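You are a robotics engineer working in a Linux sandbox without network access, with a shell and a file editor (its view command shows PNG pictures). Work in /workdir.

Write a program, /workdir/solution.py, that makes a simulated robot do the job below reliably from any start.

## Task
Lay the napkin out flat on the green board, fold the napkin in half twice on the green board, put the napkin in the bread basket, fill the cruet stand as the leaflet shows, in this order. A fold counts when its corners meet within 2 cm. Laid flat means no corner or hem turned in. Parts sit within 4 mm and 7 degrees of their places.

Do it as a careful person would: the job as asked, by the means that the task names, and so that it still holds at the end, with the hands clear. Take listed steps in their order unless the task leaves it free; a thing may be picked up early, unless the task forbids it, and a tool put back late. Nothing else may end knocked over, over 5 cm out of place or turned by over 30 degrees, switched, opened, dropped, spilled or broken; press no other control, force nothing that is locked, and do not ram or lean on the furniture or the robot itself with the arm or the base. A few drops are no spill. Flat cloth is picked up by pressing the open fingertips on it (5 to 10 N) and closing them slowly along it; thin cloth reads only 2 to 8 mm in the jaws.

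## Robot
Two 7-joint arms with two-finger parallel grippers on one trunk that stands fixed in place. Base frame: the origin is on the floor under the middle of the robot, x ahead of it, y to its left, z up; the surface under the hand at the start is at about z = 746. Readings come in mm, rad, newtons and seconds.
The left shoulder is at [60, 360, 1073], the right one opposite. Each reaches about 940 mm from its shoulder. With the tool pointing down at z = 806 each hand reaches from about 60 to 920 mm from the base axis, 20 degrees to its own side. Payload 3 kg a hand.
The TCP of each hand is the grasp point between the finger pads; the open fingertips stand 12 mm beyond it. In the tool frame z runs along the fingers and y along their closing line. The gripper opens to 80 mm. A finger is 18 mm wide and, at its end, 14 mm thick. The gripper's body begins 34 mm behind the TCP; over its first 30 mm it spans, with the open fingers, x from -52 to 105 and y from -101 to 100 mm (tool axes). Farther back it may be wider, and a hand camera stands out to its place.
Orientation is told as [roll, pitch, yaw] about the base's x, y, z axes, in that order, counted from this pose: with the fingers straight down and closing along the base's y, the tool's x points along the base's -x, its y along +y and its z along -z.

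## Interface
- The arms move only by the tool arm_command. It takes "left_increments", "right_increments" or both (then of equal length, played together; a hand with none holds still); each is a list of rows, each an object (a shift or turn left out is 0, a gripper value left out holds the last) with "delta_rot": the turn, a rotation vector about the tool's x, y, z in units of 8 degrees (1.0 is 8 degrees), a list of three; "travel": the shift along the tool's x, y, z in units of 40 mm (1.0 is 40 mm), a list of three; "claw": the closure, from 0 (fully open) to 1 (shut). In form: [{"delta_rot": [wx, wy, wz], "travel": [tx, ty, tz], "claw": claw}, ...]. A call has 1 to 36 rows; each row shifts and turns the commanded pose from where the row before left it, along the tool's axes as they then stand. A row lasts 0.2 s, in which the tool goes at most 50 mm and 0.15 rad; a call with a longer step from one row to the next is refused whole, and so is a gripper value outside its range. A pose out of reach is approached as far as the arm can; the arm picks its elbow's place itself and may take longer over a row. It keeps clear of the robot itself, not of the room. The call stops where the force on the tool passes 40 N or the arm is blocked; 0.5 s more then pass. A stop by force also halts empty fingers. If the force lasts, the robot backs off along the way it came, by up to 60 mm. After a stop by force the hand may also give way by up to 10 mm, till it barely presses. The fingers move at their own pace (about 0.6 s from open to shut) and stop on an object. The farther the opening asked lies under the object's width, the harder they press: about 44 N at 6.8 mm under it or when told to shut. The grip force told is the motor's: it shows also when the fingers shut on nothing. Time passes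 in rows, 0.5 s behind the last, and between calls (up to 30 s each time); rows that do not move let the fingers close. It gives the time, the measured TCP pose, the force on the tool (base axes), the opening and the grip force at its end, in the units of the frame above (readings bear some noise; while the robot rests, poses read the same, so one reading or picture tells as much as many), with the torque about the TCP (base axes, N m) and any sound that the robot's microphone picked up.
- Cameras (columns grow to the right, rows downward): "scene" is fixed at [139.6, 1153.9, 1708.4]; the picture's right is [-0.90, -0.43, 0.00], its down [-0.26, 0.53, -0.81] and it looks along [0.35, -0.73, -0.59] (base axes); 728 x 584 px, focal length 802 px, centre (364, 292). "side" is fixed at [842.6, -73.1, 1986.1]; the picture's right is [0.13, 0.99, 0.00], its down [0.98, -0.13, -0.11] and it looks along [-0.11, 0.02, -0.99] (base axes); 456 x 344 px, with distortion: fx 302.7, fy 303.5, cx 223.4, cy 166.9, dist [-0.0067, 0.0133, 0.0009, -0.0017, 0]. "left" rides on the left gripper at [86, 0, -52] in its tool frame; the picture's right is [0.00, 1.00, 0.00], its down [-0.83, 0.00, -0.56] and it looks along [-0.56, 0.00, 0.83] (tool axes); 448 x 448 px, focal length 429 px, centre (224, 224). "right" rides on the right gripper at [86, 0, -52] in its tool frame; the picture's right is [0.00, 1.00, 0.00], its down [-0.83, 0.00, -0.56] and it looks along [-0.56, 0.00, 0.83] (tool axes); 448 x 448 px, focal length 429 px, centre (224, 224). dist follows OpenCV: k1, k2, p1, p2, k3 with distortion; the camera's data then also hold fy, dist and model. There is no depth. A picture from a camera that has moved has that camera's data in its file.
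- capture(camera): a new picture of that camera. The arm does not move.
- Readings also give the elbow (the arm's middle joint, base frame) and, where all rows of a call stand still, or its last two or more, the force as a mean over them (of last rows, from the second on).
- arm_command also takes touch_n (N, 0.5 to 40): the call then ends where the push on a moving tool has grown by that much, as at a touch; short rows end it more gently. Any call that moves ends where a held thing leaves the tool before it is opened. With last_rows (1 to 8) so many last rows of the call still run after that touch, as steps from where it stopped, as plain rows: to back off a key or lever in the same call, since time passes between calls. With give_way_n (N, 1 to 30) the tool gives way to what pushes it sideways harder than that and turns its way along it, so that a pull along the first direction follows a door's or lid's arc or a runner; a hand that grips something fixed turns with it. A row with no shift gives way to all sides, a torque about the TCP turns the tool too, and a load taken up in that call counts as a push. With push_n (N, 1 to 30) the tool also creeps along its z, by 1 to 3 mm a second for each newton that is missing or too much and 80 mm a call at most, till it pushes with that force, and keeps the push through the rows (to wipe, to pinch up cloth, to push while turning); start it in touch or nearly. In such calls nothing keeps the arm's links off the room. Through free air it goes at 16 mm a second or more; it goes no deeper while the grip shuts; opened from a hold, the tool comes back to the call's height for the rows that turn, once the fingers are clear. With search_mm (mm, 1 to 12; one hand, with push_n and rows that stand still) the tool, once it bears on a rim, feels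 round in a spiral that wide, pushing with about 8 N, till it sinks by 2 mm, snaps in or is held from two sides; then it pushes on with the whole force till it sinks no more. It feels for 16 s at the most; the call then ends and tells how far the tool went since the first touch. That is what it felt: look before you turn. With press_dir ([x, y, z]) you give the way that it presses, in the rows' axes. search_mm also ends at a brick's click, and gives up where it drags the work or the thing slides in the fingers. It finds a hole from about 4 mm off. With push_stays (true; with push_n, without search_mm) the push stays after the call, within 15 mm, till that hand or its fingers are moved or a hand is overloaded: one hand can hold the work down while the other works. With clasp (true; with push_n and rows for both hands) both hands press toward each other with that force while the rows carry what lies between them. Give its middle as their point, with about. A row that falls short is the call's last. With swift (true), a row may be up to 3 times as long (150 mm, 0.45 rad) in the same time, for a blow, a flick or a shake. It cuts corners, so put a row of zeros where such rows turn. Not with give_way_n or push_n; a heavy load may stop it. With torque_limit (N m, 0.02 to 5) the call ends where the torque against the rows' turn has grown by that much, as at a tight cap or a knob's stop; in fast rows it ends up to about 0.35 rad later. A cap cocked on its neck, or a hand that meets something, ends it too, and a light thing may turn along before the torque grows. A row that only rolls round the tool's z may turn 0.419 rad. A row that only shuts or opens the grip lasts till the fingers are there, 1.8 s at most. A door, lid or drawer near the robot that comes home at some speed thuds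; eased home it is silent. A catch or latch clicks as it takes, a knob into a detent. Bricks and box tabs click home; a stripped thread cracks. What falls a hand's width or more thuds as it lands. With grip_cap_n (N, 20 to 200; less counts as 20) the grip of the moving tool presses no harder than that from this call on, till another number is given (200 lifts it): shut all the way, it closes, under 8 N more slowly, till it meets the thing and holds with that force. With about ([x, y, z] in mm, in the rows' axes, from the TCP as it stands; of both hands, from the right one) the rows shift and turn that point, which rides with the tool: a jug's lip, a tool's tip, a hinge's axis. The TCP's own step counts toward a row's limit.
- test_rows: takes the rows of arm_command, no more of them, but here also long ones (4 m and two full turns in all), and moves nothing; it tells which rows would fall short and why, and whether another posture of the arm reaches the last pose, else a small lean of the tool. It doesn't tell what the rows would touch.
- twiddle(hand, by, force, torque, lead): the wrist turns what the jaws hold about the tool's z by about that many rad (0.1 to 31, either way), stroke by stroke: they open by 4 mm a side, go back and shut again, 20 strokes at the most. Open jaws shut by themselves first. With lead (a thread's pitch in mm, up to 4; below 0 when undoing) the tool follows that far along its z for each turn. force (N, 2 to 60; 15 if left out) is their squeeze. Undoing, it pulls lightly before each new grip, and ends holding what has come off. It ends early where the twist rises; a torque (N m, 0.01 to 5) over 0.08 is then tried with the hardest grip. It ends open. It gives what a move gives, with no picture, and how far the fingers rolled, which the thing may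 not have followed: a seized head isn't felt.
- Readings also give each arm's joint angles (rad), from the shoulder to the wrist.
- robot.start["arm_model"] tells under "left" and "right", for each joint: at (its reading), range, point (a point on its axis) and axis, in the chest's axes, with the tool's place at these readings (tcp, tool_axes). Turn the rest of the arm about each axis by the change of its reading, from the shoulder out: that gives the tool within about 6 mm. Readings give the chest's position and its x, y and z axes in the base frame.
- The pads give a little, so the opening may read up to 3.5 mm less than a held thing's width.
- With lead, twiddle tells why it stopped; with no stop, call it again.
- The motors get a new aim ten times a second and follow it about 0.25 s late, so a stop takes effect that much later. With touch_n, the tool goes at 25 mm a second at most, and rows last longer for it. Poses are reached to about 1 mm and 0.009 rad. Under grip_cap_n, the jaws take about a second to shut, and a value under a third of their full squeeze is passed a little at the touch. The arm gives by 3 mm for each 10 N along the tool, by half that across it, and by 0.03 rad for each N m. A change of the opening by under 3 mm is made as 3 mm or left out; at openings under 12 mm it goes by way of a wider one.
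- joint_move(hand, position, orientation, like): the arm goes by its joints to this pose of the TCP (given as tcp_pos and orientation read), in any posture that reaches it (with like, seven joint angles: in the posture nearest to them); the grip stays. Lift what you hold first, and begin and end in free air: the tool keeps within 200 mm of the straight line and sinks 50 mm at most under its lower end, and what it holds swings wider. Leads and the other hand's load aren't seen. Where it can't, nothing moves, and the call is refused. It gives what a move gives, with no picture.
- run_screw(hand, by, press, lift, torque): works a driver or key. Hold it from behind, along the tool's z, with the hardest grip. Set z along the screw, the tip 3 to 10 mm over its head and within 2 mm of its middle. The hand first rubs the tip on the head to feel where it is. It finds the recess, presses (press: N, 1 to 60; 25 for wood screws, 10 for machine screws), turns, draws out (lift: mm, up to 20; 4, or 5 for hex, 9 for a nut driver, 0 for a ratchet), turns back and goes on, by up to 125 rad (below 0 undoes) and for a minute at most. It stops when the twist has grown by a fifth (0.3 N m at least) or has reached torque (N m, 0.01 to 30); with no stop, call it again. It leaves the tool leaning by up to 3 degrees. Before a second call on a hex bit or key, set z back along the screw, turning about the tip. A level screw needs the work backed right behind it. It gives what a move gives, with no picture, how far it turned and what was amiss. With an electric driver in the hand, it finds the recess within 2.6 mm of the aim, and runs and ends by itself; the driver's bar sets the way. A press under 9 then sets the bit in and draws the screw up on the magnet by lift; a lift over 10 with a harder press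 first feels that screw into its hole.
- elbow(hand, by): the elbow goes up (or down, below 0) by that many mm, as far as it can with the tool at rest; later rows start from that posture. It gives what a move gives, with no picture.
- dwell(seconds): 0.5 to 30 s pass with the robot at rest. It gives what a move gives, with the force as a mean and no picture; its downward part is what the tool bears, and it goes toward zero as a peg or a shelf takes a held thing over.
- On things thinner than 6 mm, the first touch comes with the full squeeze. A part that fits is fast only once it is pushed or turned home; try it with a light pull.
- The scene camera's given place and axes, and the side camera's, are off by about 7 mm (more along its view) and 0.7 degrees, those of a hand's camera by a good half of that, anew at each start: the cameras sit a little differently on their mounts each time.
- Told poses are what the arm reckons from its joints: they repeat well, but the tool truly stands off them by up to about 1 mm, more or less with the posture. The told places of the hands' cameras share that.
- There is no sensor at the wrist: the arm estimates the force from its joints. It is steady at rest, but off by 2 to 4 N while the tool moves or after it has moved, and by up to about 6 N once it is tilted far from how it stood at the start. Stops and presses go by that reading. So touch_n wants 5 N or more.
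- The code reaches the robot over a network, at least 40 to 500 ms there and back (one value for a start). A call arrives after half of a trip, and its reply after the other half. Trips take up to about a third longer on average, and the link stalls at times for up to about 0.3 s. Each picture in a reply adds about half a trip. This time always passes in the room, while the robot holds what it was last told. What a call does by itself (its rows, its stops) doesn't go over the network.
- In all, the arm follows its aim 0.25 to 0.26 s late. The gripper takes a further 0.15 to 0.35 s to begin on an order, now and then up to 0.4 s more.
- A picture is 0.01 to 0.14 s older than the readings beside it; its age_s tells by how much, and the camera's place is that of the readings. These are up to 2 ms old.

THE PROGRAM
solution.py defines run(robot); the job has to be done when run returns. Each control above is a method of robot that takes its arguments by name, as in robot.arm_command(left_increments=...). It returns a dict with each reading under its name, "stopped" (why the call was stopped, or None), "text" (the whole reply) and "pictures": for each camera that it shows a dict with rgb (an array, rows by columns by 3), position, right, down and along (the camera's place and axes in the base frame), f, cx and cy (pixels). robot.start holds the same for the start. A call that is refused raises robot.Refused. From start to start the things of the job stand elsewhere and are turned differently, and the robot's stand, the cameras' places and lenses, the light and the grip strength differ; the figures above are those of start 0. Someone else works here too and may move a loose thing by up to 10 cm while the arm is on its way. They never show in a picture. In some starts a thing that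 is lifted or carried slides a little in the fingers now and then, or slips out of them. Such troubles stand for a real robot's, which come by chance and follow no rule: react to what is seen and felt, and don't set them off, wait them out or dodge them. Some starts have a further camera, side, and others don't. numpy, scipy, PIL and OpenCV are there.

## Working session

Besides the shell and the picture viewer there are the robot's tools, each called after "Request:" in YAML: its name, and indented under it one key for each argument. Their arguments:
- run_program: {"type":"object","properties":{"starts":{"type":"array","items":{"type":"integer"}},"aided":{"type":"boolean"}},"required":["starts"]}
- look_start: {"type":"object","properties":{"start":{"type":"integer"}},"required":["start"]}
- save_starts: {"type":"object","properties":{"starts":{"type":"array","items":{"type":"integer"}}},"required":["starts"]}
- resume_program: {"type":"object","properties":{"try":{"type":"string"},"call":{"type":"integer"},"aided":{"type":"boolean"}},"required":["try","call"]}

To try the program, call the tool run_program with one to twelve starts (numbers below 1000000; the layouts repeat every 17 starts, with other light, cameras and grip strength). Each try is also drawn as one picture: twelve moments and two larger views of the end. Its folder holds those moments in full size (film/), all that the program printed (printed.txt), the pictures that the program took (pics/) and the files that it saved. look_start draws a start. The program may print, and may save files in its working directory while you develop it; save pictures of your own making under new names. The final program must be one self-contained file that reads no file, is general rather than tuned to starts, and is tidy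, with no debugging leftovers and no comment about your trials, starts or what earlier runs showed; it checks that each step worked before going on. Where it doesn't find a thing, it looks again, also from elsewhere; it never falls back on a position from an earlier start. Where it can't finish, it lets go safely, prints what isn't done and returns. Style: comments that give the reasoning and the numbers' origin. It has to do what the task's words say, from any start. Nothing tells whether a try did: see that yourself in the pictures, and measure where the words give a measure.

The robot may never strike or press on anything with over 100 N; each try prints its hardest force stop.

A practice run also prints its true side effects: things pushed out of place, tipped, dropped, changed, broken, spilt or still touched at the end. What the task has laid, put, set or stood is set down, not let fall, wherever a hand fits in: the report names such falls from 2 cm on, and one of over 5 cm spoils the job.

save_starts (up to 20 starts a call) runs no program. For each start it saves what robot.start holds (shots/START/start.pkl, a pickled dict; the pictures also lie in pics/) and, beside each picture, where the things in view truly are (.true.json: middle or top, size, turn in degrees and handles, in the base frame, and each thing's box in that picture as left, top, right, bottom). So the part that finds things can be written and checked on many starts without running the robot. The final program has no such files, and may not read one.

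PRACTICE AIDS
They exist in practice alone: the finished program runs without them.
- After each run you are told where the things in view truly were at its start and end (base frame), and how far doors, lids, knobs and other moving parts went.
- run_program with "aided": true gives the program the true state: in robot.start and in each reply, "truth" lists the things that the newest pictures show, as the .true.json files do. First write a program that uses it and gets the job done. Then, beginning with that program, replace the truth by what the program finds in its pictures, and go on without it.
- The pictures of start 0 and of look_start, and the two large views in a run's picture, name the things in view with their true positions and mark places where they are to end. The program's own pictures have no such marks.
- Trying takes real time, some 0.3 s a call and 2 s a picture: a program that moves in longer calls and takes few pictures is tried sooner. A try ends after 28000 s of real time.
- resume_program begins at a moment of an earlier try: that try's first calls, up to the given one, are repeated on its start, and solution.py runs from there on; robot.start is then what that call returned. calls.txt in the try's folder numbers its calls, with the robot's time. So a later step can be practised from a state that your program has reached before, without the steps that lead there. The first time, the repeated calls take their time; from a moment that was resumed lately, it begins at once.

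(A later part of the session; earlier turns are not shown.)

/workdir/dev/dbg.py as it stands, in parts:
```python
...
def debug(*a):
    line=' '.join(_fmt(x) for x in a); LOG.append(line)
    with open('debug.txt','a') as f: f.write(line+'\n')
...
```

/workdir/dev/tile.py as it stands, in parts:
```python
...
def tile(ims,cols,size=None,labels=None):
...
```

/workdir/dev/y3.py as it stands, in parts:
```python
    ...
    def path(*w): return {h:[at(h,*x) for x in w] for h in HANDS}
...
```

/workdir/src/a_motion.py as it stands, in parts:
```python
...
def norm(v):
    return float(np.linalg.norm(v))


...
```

View /workdir/view/a.png

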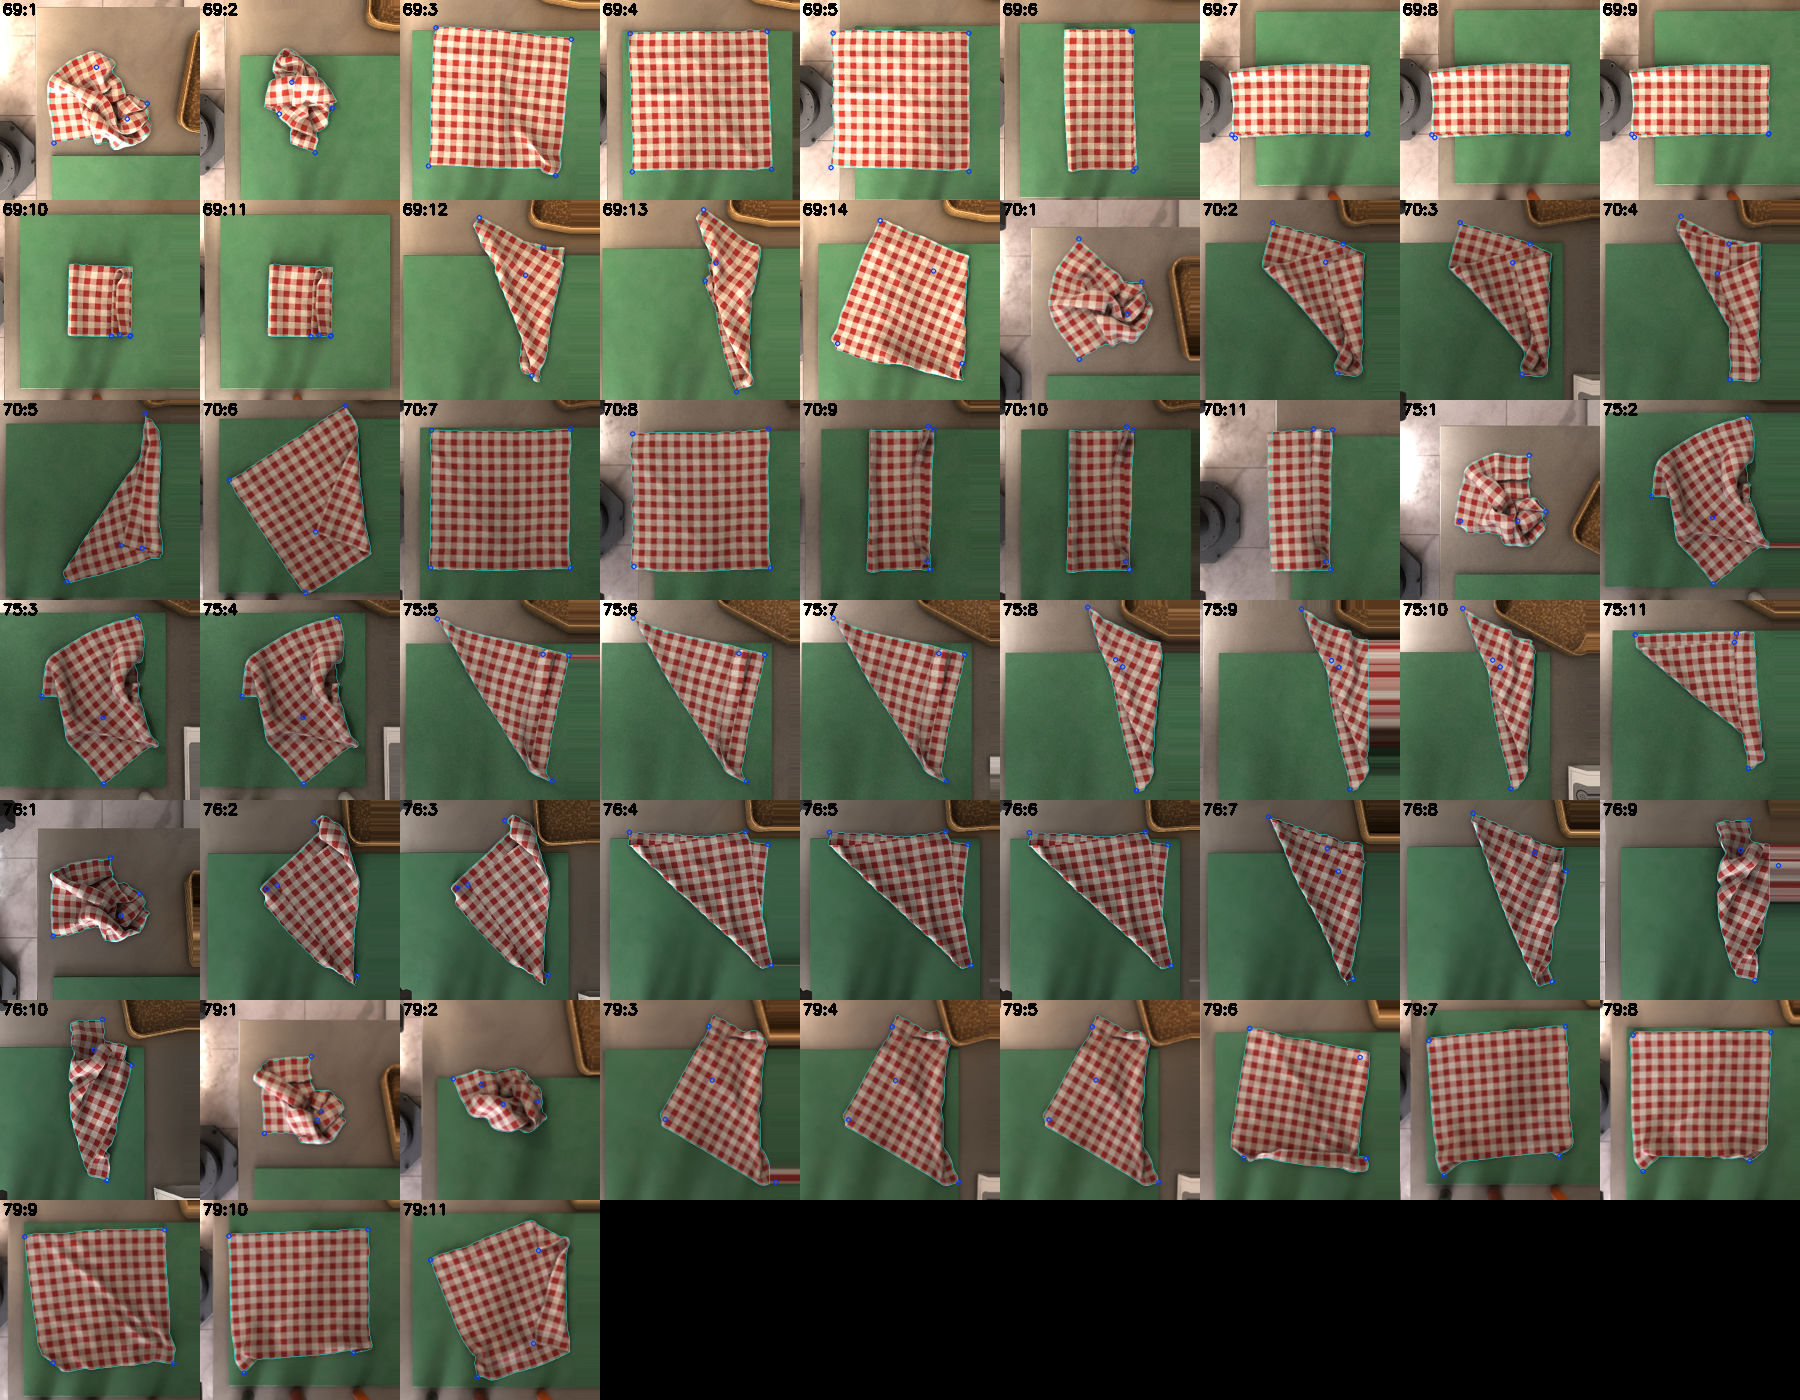

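```bash
cd /workdir && cat > dev/t12.py <<'E'
import sys,glob,re,numpy as np
num=lambda s:np.array([float(x) for x in re.findall(r'-?\d+\.?\d*',s)])
for d in sorted(glob.glob('runs/%s_*'%sys.argv[1])):
    L=open(d+'/debug.txt').read().split('\n'); last=None
    for i,l in enumerate(L):
        if l.startswith('   true'): last=num(l)
        if l.startswith('catch False') and len(last)==14:
            n=num(l); hang,yaw,app,lag,tx,ty,tz,thick=n; K=last[2:].reshape(4,3); a=np.argmax(K[:,2]); K=np.roll(K,-a,0); T=np.array([tx,ty,tz])
            res=next((x for x in L[i:] if x.startswith('t ')),''); w=L[i+1].split()[-1]
            B,C,D=K[1:]
            print(d[-2:],'#%d'%last[1],'hang %.0f'%hang,'A',np.round(K[0]-(550,0,1325)).astype(int),'zB,C,D',(1325-K[1:,2]).astype(int),'|BD| %3.0f'%np.linalg.norm(B-D),'T z %.0f'%(1325-tz),'T-B %3.0f T-D %3.0f'%(np.linalg.norm(T-B),np.linalg.norm(T-D)),'thick %.0f w %s lag %.0f'%(thick,w,lag),'->',res.split()[3] if res else '')
E
python dev/t12.py 099
```

```text
68 #102 hang 421 A [-16 -14   2] zB,C,D [259 427 305] |BD|  86 T z 263 T-B  97 T-D  57 thick 84 w 2.20 lag -9 -> 0.60
68 #262 hang 413 A [-19  11  -5] zB,C,D [301 420 255] |BD|  96 T z 243 T-B  72 T-D  50 thick 99 w 2.20 lag 6 -> 0.83
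69 #145 hang 401 A [27 12 17] zB,C,D [294 399 269] |BD| 123 T z 271 T-B  39 T-D 115 thick 72 w 1.70 lag -3 -> 0.96
69 #318 hang 417 A [ 28  35 -32] zB,C,D [337 429 268] |BD|  81 T z 311 T-B  49 T-D  82 thick 64 w 2.80 lag 3 -> 0.34
69 #390 hang 417 A [-27   9 -17] zB,C,D [297 408 238] |BD|  62 T z 283 T-B  71 T-D  90 thick 76 w 2.80 lag 3 -> 0.31
69 #462 hang 412 A [ 29 -11 -15] zB,C,D [292 414 249] |BD|  55 T z 239 T-B 113 T-D  70 thick 69 w 2.20 lag -12 -> 0.79
70 #103 hang 417 A [-22 -15 -10] zB,C,D [310 428 255] |BD|  74 T z 275 T-B  48 T-D  77 thick 85 w 2.20 lag 3 -> 0.46
70 #179 hang 409 A [-28 -12 -28] zB,C,D [239 413 308] |BD|  75 T z 279 T-B  95 T-D  66 thick 76 w 2.80 lag -9 -> 0.35
70 #308 hang 405 A [-24  15  12] zB,C,D [287 419 280] |BD|  52 T z 283 T-B  72 T-D  41 thick 88 w 2.80 lag 3 -> 0.38
70 #350 hang 421 A [-11  30 -11] zB,C,D [336 453 286] |BD|  90 T z 303 T-B  49 T-D 107 thick 76 w 2.50 lag -18 -> 0.80
70 #494 hang 425 A [ 21   3 -14] zB,C,D [268 435 269] |BD| 158 T z 299 T-B  91 T-D  94 thick 81 w 2.00 lag 3 -> 
72 #102 hang 417 A [19 -7 -7] zB,C,D [303 424 255] |BD|  76 T z 275 T-B  53 T-D 104 thick 86 w 2.30 lag 15 -> 0.70
72 #268 hang 409 A [ 32 -11 -16] zB,C,D [308 413 244] |BD|  69 T z 247 T-B  76 T-D  59 thick 98 w 2.10 lag -21 -> 0.81
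73 #160 hang 411 A [ 26 -12 -27] zB,C,D [313 411 238] |BD| 111 T z 255 T-B 100 T-D  53 thick 119 w 0.00 lag -9 -> 0.71
73 #188 hang 409 A [ 26  13 -27] zB,C,D [313 411 237] |BD| 112 T z 255 T-B  79 T-D 102 thick 70 w 2.30 lag 0 -> 0.71
75 #189 hang 409 A [  3 -28 -18] zB,C,D [237 413 310] |BD| 130 T z 259 T-B 117 T-D  71 thick 70 w 2.30 lag -6 -> 0.61
75 #266 hang 417 A [17  7 15] zB,C,D [285 429 276] |BD|  40 T z 271 T-B  44 T-D   6 thick 76 w 2.30 lag -3 -> 0.48
75 #343 hang 425 A [-22  16 -18] zB,C,D [314 433 288] |BD|  64 T z 283 T-B  84 T-D  82 thick 81 w 2.70 lag 6 -> 0.33
75 #453 hang 421 A [-21  11 -13] zB,C,D [288 434 271] |BD|  21 T z 263 T-B  28 T-D   8 thick 52 w 2.30 lag -9 -> 0.43
76 #101 hang 425 A [20 -7 -6] zB,C,D [324 451 283] |BD| 109 T z 299 T-B  61 T-D  96 thick 90 w 2.00 lag -12 -> 0.50
76 #175 hang 425 A [-22  -1  -3] zB,C,D [329 447 289] |BD|  50 T z 263 T-B  66 T-D  41 thick 48 w 2.10 lag -3 -> 0.53
76 #252 hang 425 A [ 29   3 -20] zB,C,D [275 437 324] |BD|  62 T z 311 T-B  70 T-D  68 thick 84 w 2.50 lag 15 -> 0.38
76 #325 hang 417 A [ 29  19 -14] zB,C,D [250 415 299] |BD|  63 T z 279 T-B  54 T-D  51 thick 66 w 2.40 lag -3 -> 0.42
76 #434 hang 421 A [-22 -11 -10] zB,C,D [320 432 259] |BD| 108 T z 291 T-B  52 T-D 128 thick 112 w 2.00 lag 0 -> 
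78 #128 hang 425 A [-20   6 -15] zB,C,D [318 434 263] |BD|  76 T z 303 T-B  68 T-D  78 thick 88 w 2.20 lag 3 -> 0.68
78 #174 hang 425 A [ -1 -15   1] zB,C,D [328 454 297] |BD|  47 T z 291 T-B  96 T-D  72 thick 84 w 2.20 lag 0 -> 0.80
78 #435 hang 425 A [-20   4 -10] zB,C,D [264 435 322] |BD| 170 T z 243 T-B  38 T-D 153 thick 61 w 1.80 lag 3 -> 0.98
79 #141 hang 421 A [-21 -18  -1] zB,C,D [270 435 294] |BD|  52 T z 323 T-B  61 T-D  68 thick 50 w 2.20 lag 18 -> 0.58
79 #218 hang 413 A [28 -8  1] zB,C,D [253 418 258] |BD|  18 T z 239 T-B  22 T-D  24 thick 76 w 2.20 lag 0 -> 0.82
79 #416 hang 409 A [ -9  25 -18] zB,C,D [319 418 256] |BD|  65 T z 243 T-B  84 T-D  51 thick 70 w 2.20 lag -6 -> 0.82
80 #101 hang 413 A [-15 -16 -30] zB,C,D [253 424 321] |BD|  71 T z 299 T-B  73 T-D  76 thick 118 w 0.00 lag -24 -> 0.69
80 #129 hang 413 A [ 21  -1 -29] zB,C,D [254 426 324] |BD|  73 T z 267 T-B  67 T-D  97 thick 100 w 2.10 lag 0 -> 0.69
80 #201 hang 425 A [-20 -11 -19] zB,C,D [324 431 260] |BD|  66 T z 271 T-B  88 T-D  82 thick 88 w 0.00 lag -33 -> 0.84
80 #229 hang 421 A [-20 -15 -17] zB,C,D [324 431 261] |BD|  66 T z 279 T-B  83 T-D  83 thick 92 w 0.00 lag -33 -> 0.84
80 #257 hang 425 A [-22 -11 -18] zB,C,D [325 432 264] |BD|  65 T z 271 T-B  76 T-D  66 thick 104 w 2.10 lag -24 -> 0.84
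81 #103 hang 413 A [-17   1 -26] zB,C,D [321 426 247] |BD| 105 T z 299 T-B  67 T-D  57 thick 89 w 2.40 lag -36 -> 0.84
84 #103 hang 425 A [-12  19 -41] zB,C,D [279 420 305] |BD|  73 T z 291 T-B  90 T-D  89 thick 79 w 2.20 lag -15 -> 0.65
```

```bash
cd /workdir && ls src_old1 dev | tr '\n' ' '; grep -h -A1 "def \|^class " src_old1/h_*.py | grep '"""\|class ' | cut -c1-200; python - <<'E'
import sys,glob,cv2,numpy as np
sys.path.insert(0,'dev'); from tile import tile
fs=[f for f in sorted(glob.glob('runs/099_start*/n01.png'))]
more=[sorted(glob.glob('runs/09[0-6]_start%d/n01.png'%s)) for s in (54,60)]
fs+=[m[-1] for m in more if m]
cv2.imwrite('view/a.png',tile([cv2.imread(f)[70:410,70:410] for f in fs],5,340,[f.split('start')[1][:2] for f in fs]))
E
```

```text
dev: a1.py a2.py a3.py arm0.py b1.py base.py crop.py dbg.py e1.py e2.py e3.py e4.py exp.sh f1.py f2.py f3.py fake.py k1.py k2.py known.py last.sh lib0.py log.sh m0.py m1.py m2.py m3.py m4.py m5.py mont.py mont2.py mount0.pkl n0.py n1.py n2.py n3.py names.py old_fold.txt over.json pics.sh pst.py show.sh sum.py summ.py t1.py t10.py t11.py t12.py t2.py t3.py t4.py t5.py t6.py t7.py t8.py t9.py tile.py u1.py w1.py w2.py x1.py x2.py x3.py x4.py x5.py x6.py x7.py x_common.py y1.py y10.py y11.py y12.py y13.py y14.py y15.py y16.py y17.py y18.py y19.py y2.py y20.py y21.py y22.py y23.py y24.py y3.py y4.py y5.py y6.py y7.py y8.py y9.py y_common.py y_e.py y_pair.py y_s.py y_z.py y_z2.py z1.py z2.py z3.py z4.py z5.py  src_old1: a_motion.py b_camera.py c_body.py d_room.py e_survey.py f_napkin.py g_handle.py h_spread.py h_then_fold.py i_parts.py j_cruet.py z_main.py class Spreader(Cloth):
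    """Hung from two neighbouring corners and dragged down over the board, the napkin lies flat.
        """Let the cloth hang from one hand, draw it out across the board and keep hold of it."""
        """Cost and poses at the end of a drag that leaves the cloth beyond the hands (1) or before them (-1)."""
        """The side on which the cloth must lie if the corners are to stay face up, judged by those that still lie."""
        """The cost and the best pinches for two corners, given by hand. A hand that holds one keeps it."""
        """Stations that lift the cloth over the board, square to it, without drawing the hands apart."""
        """Draw the hands apart till the cloth between them is taut. Returns their distance."""
        """Lift the cloth in both hands, feel how far apart they can go and drag it down. Returns that distance."""
        """What to take next: two corners that are likely to be neighbours, or else the best single one."""
        """One more step toward flat. Returns whether the cloth now trails from one hand."""
        """Open the napkin, turn curled corners out and see that all of it lies on the board."""
    """Whether the outline is half of the one before, which is given by its left, near, right and far side.
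    """Whether the cloth has kept its shape, but for what droops over the table's edge."""
    """The quad with its near corners where they would lie if they did not droop, given its left and right side."""
    """How far the cloth reaches beyond a far corner's expected place, along the fold's way and outward."""
class Hold:
    """How a hand holds a hem by its faces: closing along `way`, with its camera outward.
        """The pose with the near fingertip at a point."""
class Folder(Spreader):
    """A pinch from above leaves too long a tail for an exact fold. So the hem is slid a little over the table's
        """Paths for the near fingertips; a station is its distance behind the edge, its height, the tilt and the opening."""
        """The poses moved apart till the hands have the room that they are given on free ways."""
        """Bring the near finger up under the overhanging cloth and close the far one on it. `spots` are the v's.
        """Take the overhanging hem close to its corners and lay it on the far one. Corners are given by hand."""
            """On a bow round the fold line, a little inside the cloth's length so that the lower half stays put."""
        """Fold the flat napkin, or the strip that comes of it, in half. Returns the result, or None if it must be laid flat anew."""
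        """The packet hangs `length` below the fingertips; laid along a diagonal, its tip lies `reach` beyond the middle."""
        """Take the packet by the corner where its four layers end, and lay it in the basket. True once it is seen there."""
        """Whatever slips or misses its mark, the napkin is laid flat again and the steps are made anew."""
```

View /workdir/view/a.png

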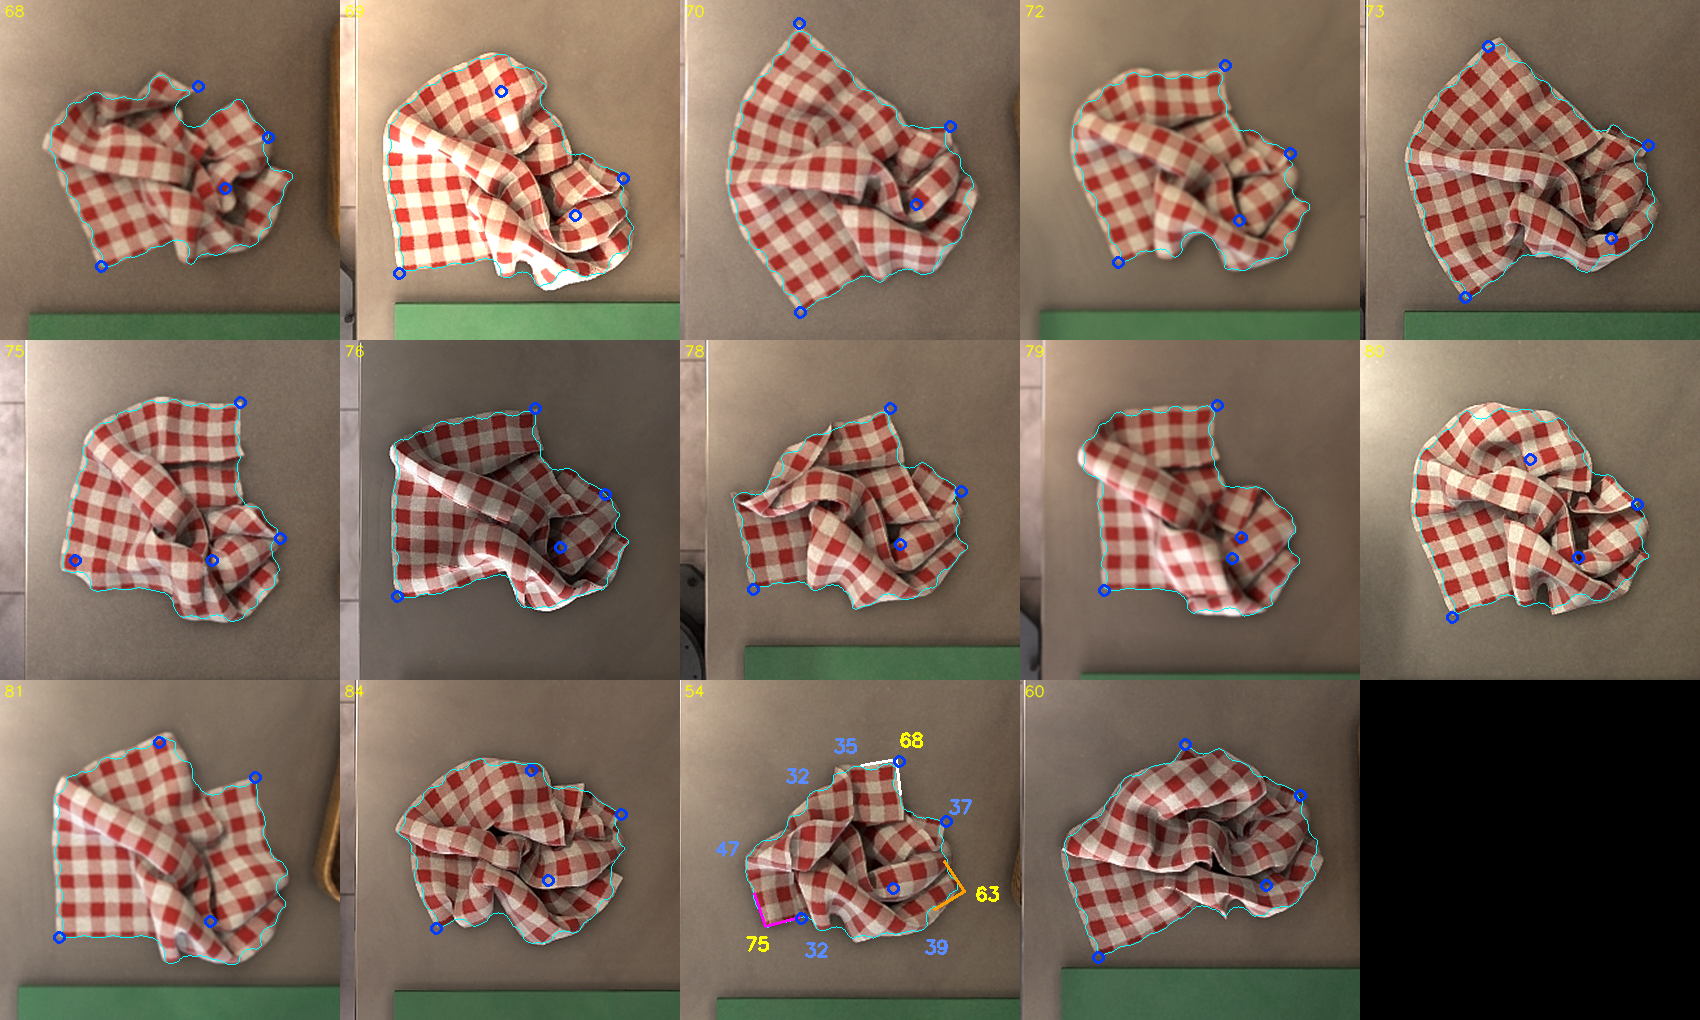

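```bash
cd /workdir && python - <<'E'
import sys,glob,cv2,numpy as np
rows=[]
for s in (72,68,78,73):
    fs=sorted(glob.glob('runs/099_start%d/n*.png'%s))[1:]
    ims=[cv2.resize(cv2.imread(f),(200,200),interpolation=cv2.INTER_AREA) for f in fs]
    for i,im in enumerate(ims): cv2.putText(im,'%d:%d'%(s,i+2),(2,14),0,0.5,(0,0,0),2)
    rows.append(ims)
ims=[im for r in rows for im in r]
while len(ims)%10: ims.append(np.zeros((200,200,3),np.uint8))
cv2.imwrite('view/a.png',np.vstack([np.hstack(ims[i:i+10]) for i in range(0,len(ims),10)]))
E
```

```text
(no output)
```

View /workdir/view/a.png

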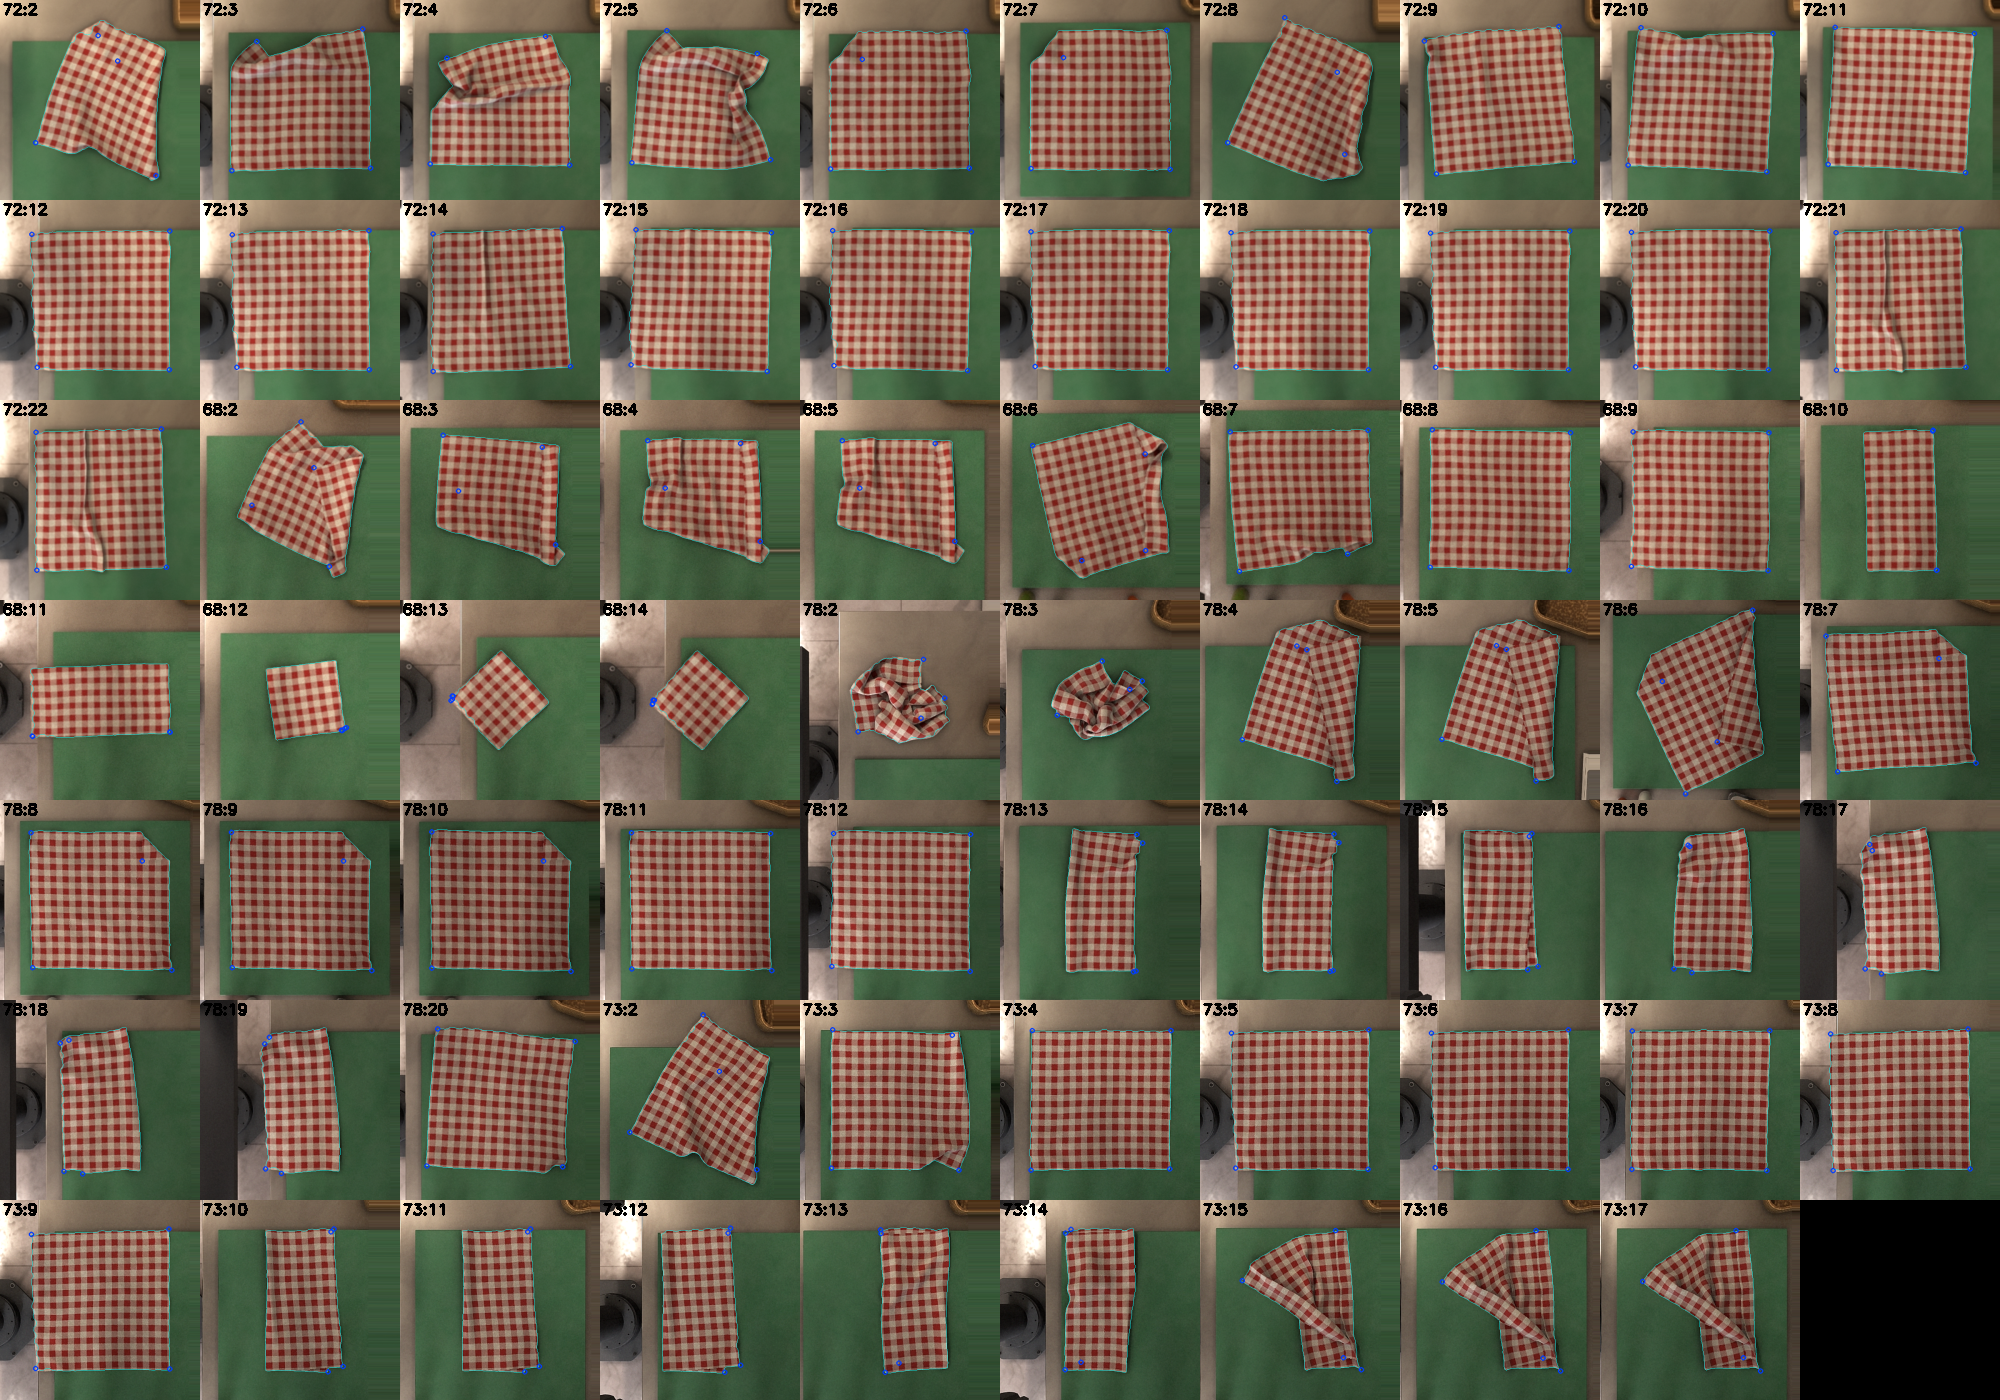

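```bash
cd /workdir && for s in 69 70 72 73; do echo "== $s"; awk '/^t /{f=($4>0.985 && $4<1.1)} f' runs/099_start$s/debug.txt | grep -v "^   true" | sed 's/\[\[[-0-9. ]*\] \[[-0-9. ]*\]\]$//' | cut -c1-170 | head -48; done
```

```text
== 69
t 394 area 1.00 [[334 330 334 333] [[6.1 2.12 4.8 2.47] 2.15]]
hem [-66 -55] [-184 -42] 1.99
slide [578 -54] [496 -43] 1.99 [left right]
  snap 5 #193 0.98 [[335 -209 733] [330 122 734] [663 127 747] [663 -205 747]] 752
hem [19.2 19.5] [-264 -38] 0.06
scoop None [1.70 1.70] [0.00 2.24] 
moved {left:[-0.01 3.9] right:[-0.91 -3.3]} {left:18.2 right:18.5} {left:[665 126] right:[664 -207]}
  true [[619 -202 821] [626 131 824] [667 127 747] [661 -203 747]]
  snap 6 #211 0.52 [[660 -202 747] [662 133 747] [669 126 747] [657 -203 747]] 761
folded? [-0.71 1.07] [4.4 3.4] [6.5 2.52 5.4 2.40] 2.05 0.22
hem [-319 -153] [-8.6 141] 90
slide [581 -39] [498 -3.8] 90 [left right]
  snap 7 #221 0.51 [[658 74 747] [331 76 735] [339 84 736] [659 72 747]] 757
hem [26.1 24.6] [-270 6.4] -0.52
slide [493 -9.2] [497 -5.5] -0.52 [left right]
  snap 8 #229 0.51 [[662 76 747] [334 80 739] [341 87 739] [663 74 747]] 758
hem [23.0 21.6] [-267 10.9] -0.48
slide [496 -5.9] [497 -6.6] -0.48 [left right]
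  snap 9 #237 0.51 [[663 75 747] [333 77 736] [340 84 738] [664 73 747]] 758
hem [22.1 22.7] [-267 8.6] 0.23
scoop None [3.6 2.20] [-4.0 -4.0] 
moved {left:[-5.9 -3.7] right:[-2.35 4.1]} {left:21.2 right:21.7} {left:[664 75] right:[664 -96]}
  true [[657 70 747] [622 69 835] [619 77 824] [658 67 747]]
  snap 10 #256 0.24 [[655 71 747] [622 64 772] [606 68 761] [656 69 747]] 774
folded? [-16.1 -16.8] [5.3 -1.06] [4.0 3.1 1.70 0.62] 1.04 8.8
  snap 11 #259 0.24 [[655 71 747] [622 64 772] [606 68 761] [656 69 747]] 774
== 70
t 764 area 1.00 [[334 334 331 333] [[1.67 4.1 1.05 2.59] 2.12]]
hem [-64 -67] [-179 -33] -0.56
slide [632 -92] [546 -98] -0.56 [left right]
  snap 8 #396 0.98 [[385 -264 732] [388 64 729] [715 60 755] [713 -271 750]] 755
hem [19.3 19.3] [-264 -36] -0.01
scoop None [2.20 1.70] [0.00 0.00] 
moved {left:[-2.17 -4.7] right:[-2.58 -3.4]} {left:18.3 right:18.3} {left:[715 65] right:[713 -266]}
  true [[675 -266 829] [663 49 831] [705 64 755] [709 -267 750]]
  snap 9 #415 0.45 [[685 -261 786] [682 39 787] [700 67 754] [710 -265 750]] 787
folded? [-18.4 -13.5] [2.49 0.68] [0.53 0.62 0.98 1.89] 1.03 1.82
  snap 10 #419 0.45 [[685 -261 786] [682 39 787] [700 67 754] [710 -265 750]] 787
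== 72
t 782 area 1.01 [[335 331 336 339] [[1.47 2.46 3.4 5.5] 1.80]]
hem [-47 -67] [-187 -44] -3.6
slide [526 -95] [448 -99] -3.6 [left right]
  snap 12 #357 0.97 [[283 -262 734] [295 67 724] [615 67 747] [615 -266 749]] 753
hem [20.8 21.2] [-265 -38] 0.07
scoop None [0.00 2.10] [0.00 20.0] 
  snap 13 #370 0.97 [[284 -261 733] [294 68 724] [615 67 747] [613 -266 749]] 753
hem [20.8 23.3] [-266 -37] 0.44
slide [447 -99] [484 -97] 0.44 [left right]
  snap 14 #378 0.96 [[312 -261 741] [312 72 741] [643 58 747] [623 -272 749]] 761
hem [-6.3 13.4] [-247 -32] 3.4
slide [465 -99] [448 -94] 3.4 [left right]
  snap 15 #386 0.98 [[303 -265 741] [289 66 729] [619 77 747] [628 -256 749]] 756
hem [16.4 8.7] [-256 -38] -1.32
slide [456 -95] [448 -97] -1.32 [left right]
  snap 16 #394 0.99 [[290 -263 741] [291 69 725] [615 75 747] [623 -257 749]] 753
hem [21.6 13.0] [-261 -38] -1.49
slide [451 -95] [448 -98] -1.49 [left right]
  snap 17 #402 0.97 [[284 -262 739] [292 69 725] [614 71 747] [617 -262 749]] 753
hem [23.0 18.9] [-265 -38] -0.71
slide [448 -97] [448 -98] -0.71 [left right]
  snap 18 #410 0.97 [[282 -262 738] [292 69 725] [614 70 747] [616 -262 749]] 753
hem [23.3 20.0] [-265 -38] -0.57
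slide [447 -97] [448 -98] -0.57 [left right]
  snap 19 #418 0.97 [[282 -261 738] [292 70 725] [614 70 747] [616 -262 749]] 753
hem [22.4 21.2] [-265 -37] -0.20
scoop None [0.00 1.70] [0.00 20.0] 
  snap 20 #431 0.97 [[284 -262 739] [292 70 725] [614 70 747] [616 -262 749]] 753
hem [22.5 20.8] [-265 -37] -0.30
slide [447 -97] [484 -98] -0.30 [left right]
  snap 21 #439 0.91 [[318 -262 744] [319 71 741] [631 62 747] [618 -269 749]] 766
  snap 22 #442 0.91 [[318 -262 744] [319 71 741] [631 62 747] [618 -269 749]] 766
== 73
t 524 area 1.00 [[334 331 335 331] [[0.15 3.7 0.43 4.1] 1.57]]
hem [-41 -44] [-202 -39] -0.63
slide [560 -100] [497 -100] -0.63 [left right]
  snap 5 #262 0.98 [[334 -264 737] [342 69 725] [664 66 747] [664 -268 750]] 753
hem [21.3 19.4] [-265 -38] -0.33
scoop None [0.00 2.00] [0.00 10.0] 
  snap 6 #275 0.98 [[334 -264 738] [341 68 725] [664 66 747] [664 -268 750]] 753
hem [21.0 19.8] [-265 -38] -0.22
slide [497 -99] [533 -99] -0.22 [left right]
  snap 7 #283 0.98 [[368 -265 747] [366 69 741] [691 70 747] [697 -265 750]] 755
hem [-5.1 -13.5] [-235 -39] -1.44
slide [527 -98] [497 -101] -1.44 [left right]
  snap 8 #291 1.00 [[336 -263 744] [341 70 736] [672 62 747] [666 -273 750]] 753
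hem [13.9 16.8] [-260 -37] 0.50
slide [502 -101] [497 -100] 0.50 [left right]
  snap 9 #299 0.98 [[332 -263 737] [341 68 727] [666 63 747] [663 -272 750]] 753
hem [19.0 20.5] [-264 -37] 0.26
scoop None [12.5 2.00] [0.00 9.8] 
moved {left:[-7.2 7.0] right:[-0.39 -7.6]} {left:18.2 right:19.4} {left:[665 63] right:[665 -272]}
  true [[623 -269 828] [609 40 845] [658 71 747] [660 -264 750]]
  snap 10 #317 0.53 [[667 -270 747] [687 59 751] [653 73 747] [660 -263 747]] 763
folded? [19.3 -10.1] [-0.37 14.7] [14.2 0.98 2.06 0.83] 4.0 0.25
  snap 11 #321 0.53 [[667 -270 747] [687 59 751] [653 73 747] [660 -263 747]] 763
```

```bash
cd /workdir && ls runs/099_start70/pics | awk -F_ '$1>395 && $1<420' | grep png | tr '\n' ' '; ls runs/099_start69/pics | awk -F_ '$1>236 && $1<258' | grep png| tr '\n' ' '; ls runs/099_start70/pics | tail -3;  for s in 78 68 80 81 84; do echo "== $s"; awk '/^t /{f=($4>0.985 && $4<1.1)} f' runs/099_start$s/debug.txt | grep -v "^   true" | sed 's/\[\[[-0-9. ]*\] \[[-0-9. ]*\]\]$//' | cut -c1-150 | grep -v "^slide\|^hem\|^survey\|^hover\|^grip\|^carry\|^stand\|^down\|^  in\|^shaker\|^lying\|^basket \[" | head -24; done
```

```text
409_right.png 238_left.png 239_right.png 240_scene.png 248_right.png 543_right.png
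546_right.json
546_right.png
== 78
t 563 area 1.00 [[332 330 337 333] [[2.75 2.08 4.8 3.5] 1.28]]
  snap 12 #262 0.98 [[238 -207 733] [569 -201 747] [568 127 748] [234 120 734]] 759
scoop None [1.80 1.80] [0.19 20.0] 
moved {left:[-2.97 0.54] right:[0.80 -1.59]} {left:17.8 right:19.2} {left:[565 128] right:[567 -204]}
  true [[510 -188 818] [569 -201 747] [570 127 747] [521 125 823]]
  snap 13 #280 0.48 [[578 -176 761] [570 -200 747] [568 128 747] [561 129 749]] 763
folded? [3.2 -10.4] [5.8 -4.0] [1.87 8.0 3.6 1.65] 3.3 0.54
  snap 14 #284 0.48 [[578 -176 761] [570 -200 747] [568 128 747] [561 129 749]] 763
== 68
t 770 area 1.01 [[336 331 335 336] [[6.9 1.10 2.63 2.48] 1.76]]
  snap 9 #331 0.98 [[715 -155 747] [713 176 747] [383 170 733] [387 -161 732]] 753
scoop None [1.80 1.80] [0.00 0.00] 
moved {left:[3.7 -0.64] right:[-2.76 -1.04]} {left:18.7 right:19.1} {left:[717 179] right:[715 -156]}
  true [[714 -154 747] [715 176 747] [671 180 820] [673 -156 819]]
  snap 10 #349 0.50 [[707 -155 747] [717 179 747] [716 179 748] [708 -156 748]] 754
folded? [0.57 -0.20] [-1.48 4.3] [5.4 0.40 2.44 4.4] 1.93 0.20
  snap 11 #359 0.50 [[718 72 747] [387 84 738] [387 83 740] [719 73 748]] 754
scoop None [2.20 2.90] [-4.0 -4.0] 
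moved {left:[0.50 -4.9] right:[-1.31 5.3]} {left:19.1 right:19.0} {left:[720 74] right:[715 -94]}
  true [[714 69 747] [676 68 825] [677 69 826] [715 70 748]]
  snap 12 #377 0.26 [[729 65 747] [735 60 752] [740 59 748] [730 66 748]] 762
folded? [-1.60 4.4] [2.74 2.06] [5.0 1.50 3.0 1.75] 1.18 0.13
  snap 13 #390 0.27 [[381 -27.0 735] [379 -19.0 741] [376 -16.0 738] [379 -27.0 737]] 762
in basket [-358 338] [174 168 163 174] 0.19
  snap 14 #401 0.27 [[373 -19.0 726] [369 -11.0 737] [368 -8.0 730] [370 -19.0 731]] 762
in basket [-368 338] [167 162 173 174] 0.16
scoop None [3.4] [0.00] [[0.28 2.35 -1.62 0.37]]
basket plans [167 168]
GIVEUP Late()
== 80
t 583 area 0.99 [[332 329 334 329] [[2.67 1.01 3.1 2.19] 1.13]]
  snap 5 #305 0.98 [[288 170 727] [283 -162 731] [612 -161 750] [613 171 747]] 753
scoop None [1.80 1.80] [5.4 4.5] 
moved {left:[0.53 0.88] right:[0.82 -0.32]} {left:18.6 right:19.9} {left:[613 170] right:[614 -163]}
  true [[570 168 826] [567 -160 826] [612 -161 750] [613 171 747]]
  snap 6 #323 0.49 [[615 170 751] [616 -162 751] [611 -161 747] [615 171 747]] 755
folded? [1.89 -0.18] [6.2 5.7] [1.60 2.48 2.65 1.11] 1.12 0.12
  snap 7 #334 0.50 [[283 83 742] [614 83 750] [613 79 747] [286 83 732]] 752
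scoop None [2.10 2.10] [-4.0 -4.0] 
moved {left:[-1.33 -0.38] right:[1.17 0.00]} {left:20.3 right:19.8} {left:[614 82] right:[615 -86]}
  true [[569 83 819] [613 84 750] [612 80 747] [569 81 819]]
  snap 8 #352 0.26 [[630 79 748] [628 81 748] [627 77 747] [626 78 754]] 761
folded? [1.39 -3.00] [1.77 -0.88] [1.61 2.58 1.58 1.03] 1.23 0.18
  snap 9 #364 0.26 [[270 -26.0 735] [269 -29.0 734] [273 -27.0 734] [272 -28.0 741]] 760
in basket [-454 278] [166 161 170 172] 0.12
scoop None [3.4] [0.00] [[0.24 2.53 -1.68 0.39]]
basket plans [167 168]
  snap 10 #379 0.26 [[761 -207 752] [760 -205 751] [760 -206 747] [761 -209 758]] 759
in basket [-7.0 7.0] [166 157 170 157] 0.20
SERVED 780 #379
GIVEUP Late()
== 81
t 332 area 0.99 [[334 328 336 330] [[1.08 1.26 11.3 4.7] 1.78]]
  snap 4 #151 1.00 [[422 233 747] [757 234 747] [752 -97 747] [437 -85 747]] 753
t 351 area 1.01 [[335 335 332 335] [[1.46 1.84 13.3 3.5] 1.90]]
smooth [430 -95] 92 9.0
  snap 5 #159 1.00 [[421 233 747] [754 232 747] [751 -99 747] [432 -87 747]] 753
t 375 area 1.01 [[333 336 337 332] [[0.20 0.53 14.9 3.5] 1.92]]
  snap 6 #167 0.99 [[333 222 734] [666 226 747] [667 -104 747] [349 -103 727]] 753
scoop None [1.80 2.00] [3.8 0.00] 
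moved {left:[-0.47 -5.6] right:[-2.29 6.6]} {left:18.5 right:20.0} {left:[663 226] right:[666 -107]}
  true [[619 225 823] [664 220 747] [658 -111 747] [614 -94 821]]
  snap 7 #185 0.51 [[664 224 754] [665 220 747] [652 -113 747] [662 -98 758]] 763
folded? [3.8 -2.26] [-2.57 5.1] [2.81 2.61 1.10 10.8] 1.85 0.15
  snap 8 #195 0.50 [[337 83 745] [342 84 738] [672 53 747] [657 63 758]] 763
scoop None [2.40 2.20] [-4.0 -4.0] 
moved {left:[3.2 -13.8] right:[-6.6 1.02]} {left:18.1 right:20.9} {left:[672 75] right:[661 -96]}
  true [[629 75 825] [627 75 820] [671 50 747] [656 59 758]]
  snap 9 #213 0.26 [[675 64 760] [663 66 761] [674 48 747] [662 60 756]] 769
folded? [2.91 3.0] [0.46 1.59] [2.43 3.8 3.3 1.85] 1.30 0.39
  snap 10 #225 0.27 [[325 28.0 745] [333 18.0 749] [338 40 738] [338 21.0 746]] 768
in basket [-294 414] [170 170 172 173] 0.34
scoop None [3.2] [0.00] [[0.03 2.35 -1.45 0.31]]
basket plans [164 166 169]
  snap 11 #240 0.25 [[884 -199 757] [871 -202 753] [904 -216 759] [878 -201 754]] 771
in basket [20.0 -4.9] [167 174 156 161] 1.55
== 84
t 293 area 1.00 [[334 327 335 336] [[2.93 1.57 2.74 3.6] 1.34]]
  snap 4 #149 0.98 [[712 228 747] [380 219 735] [386 -111 729] [715 -103 747]] 752
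scoop None [1.80 1.80] [0.00 0.00] 
moved {left:[0.43 0.53] right:[-0.15 -1.22]} {left:19.1 right:18.7} {left:[714 228] right:[715 -106]}
  true [[715 228 747] [668 229 823] [668 -106 820] [715 -102 747]]
  snap 5 #166 0.50 [[726 228 747] [721 231 750] [714 -102 755] [708 -102 747]] 762
folded? [-0.72 -1.69] [1.81 -1.18] [0.55 3.3 2.40 1.43] 1.91 0.17
  snap 6 #176 0.49 [[385 86 733] [382 81 735] [713 87 755] [713 81 747]] 762
scoop None [2.40 2.20] [-4.0 -4.0] 
moved {left:[-0.28 -1.19] right:[2.12 -11.4]} {left:19.4 right:21.3} {left:[715 89] right:[716 -81]}
  true [[671 92 818] [673 86 825] [711 89 754] [711 83 747]]
  snap 7 #194 0.26 [[703 94 761] [716 89 754] [713 91 753] [713 84 747]] 765
folded? [3.1 0.45] [3.2 4.0] [4.1 2.79 2.30 0.73] 0.97 0.14
  snap 8 #207 0.26 [[377 15.0 751] [373 27.0 743] [373 24.0 742] [380 29.0 734]] 767
in basket [-266 412] [169 170 170 171] 0.18
scoop None [3.3] [0.00] [[-0.02 2.29 -1.39 0.26]]
basket plans [221 209]
  snap 9 #223 0.27 [[854 -355 761] [846 -357 748] [848 -358 747] [849 -353 746]] 761
in basket [-1.05 -8.8] [168 167 170 164] 0.19
SERVED 479 #223
  !! 312 row 3 (left hand): the held thing left the tool [] sw [1 -8]
FILLED 791
```

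```bash
cd /workdir && python - <<'E'
import sys,glob,cv2,numpy as np,re,json
sys.path.insert(0,'dev'); from tile import tile
ims=[];lab=[]
for s in (70,69,68,80,73,78,84,81):
    fs=sorted(glob.glob('runs/099_start%d/pics/*.png'%s))
    for i,f in enumerate(fs[:-2]):
        if f.endswith('left.png') and fs[i+1].endswith('right.png') and fs[i+2].endswith('scene.png'):
            for g in fs[i:i+2]:
                ims.append(cv2.imread(g)[250:448,125:323]); lab.append('%d %s'%(s,g.split('/')[-1][:-4]))
cv2.imwrite('view/a.png',tile(ims,7,280,lab)); print(len(ims))
E
```

```text
42
```

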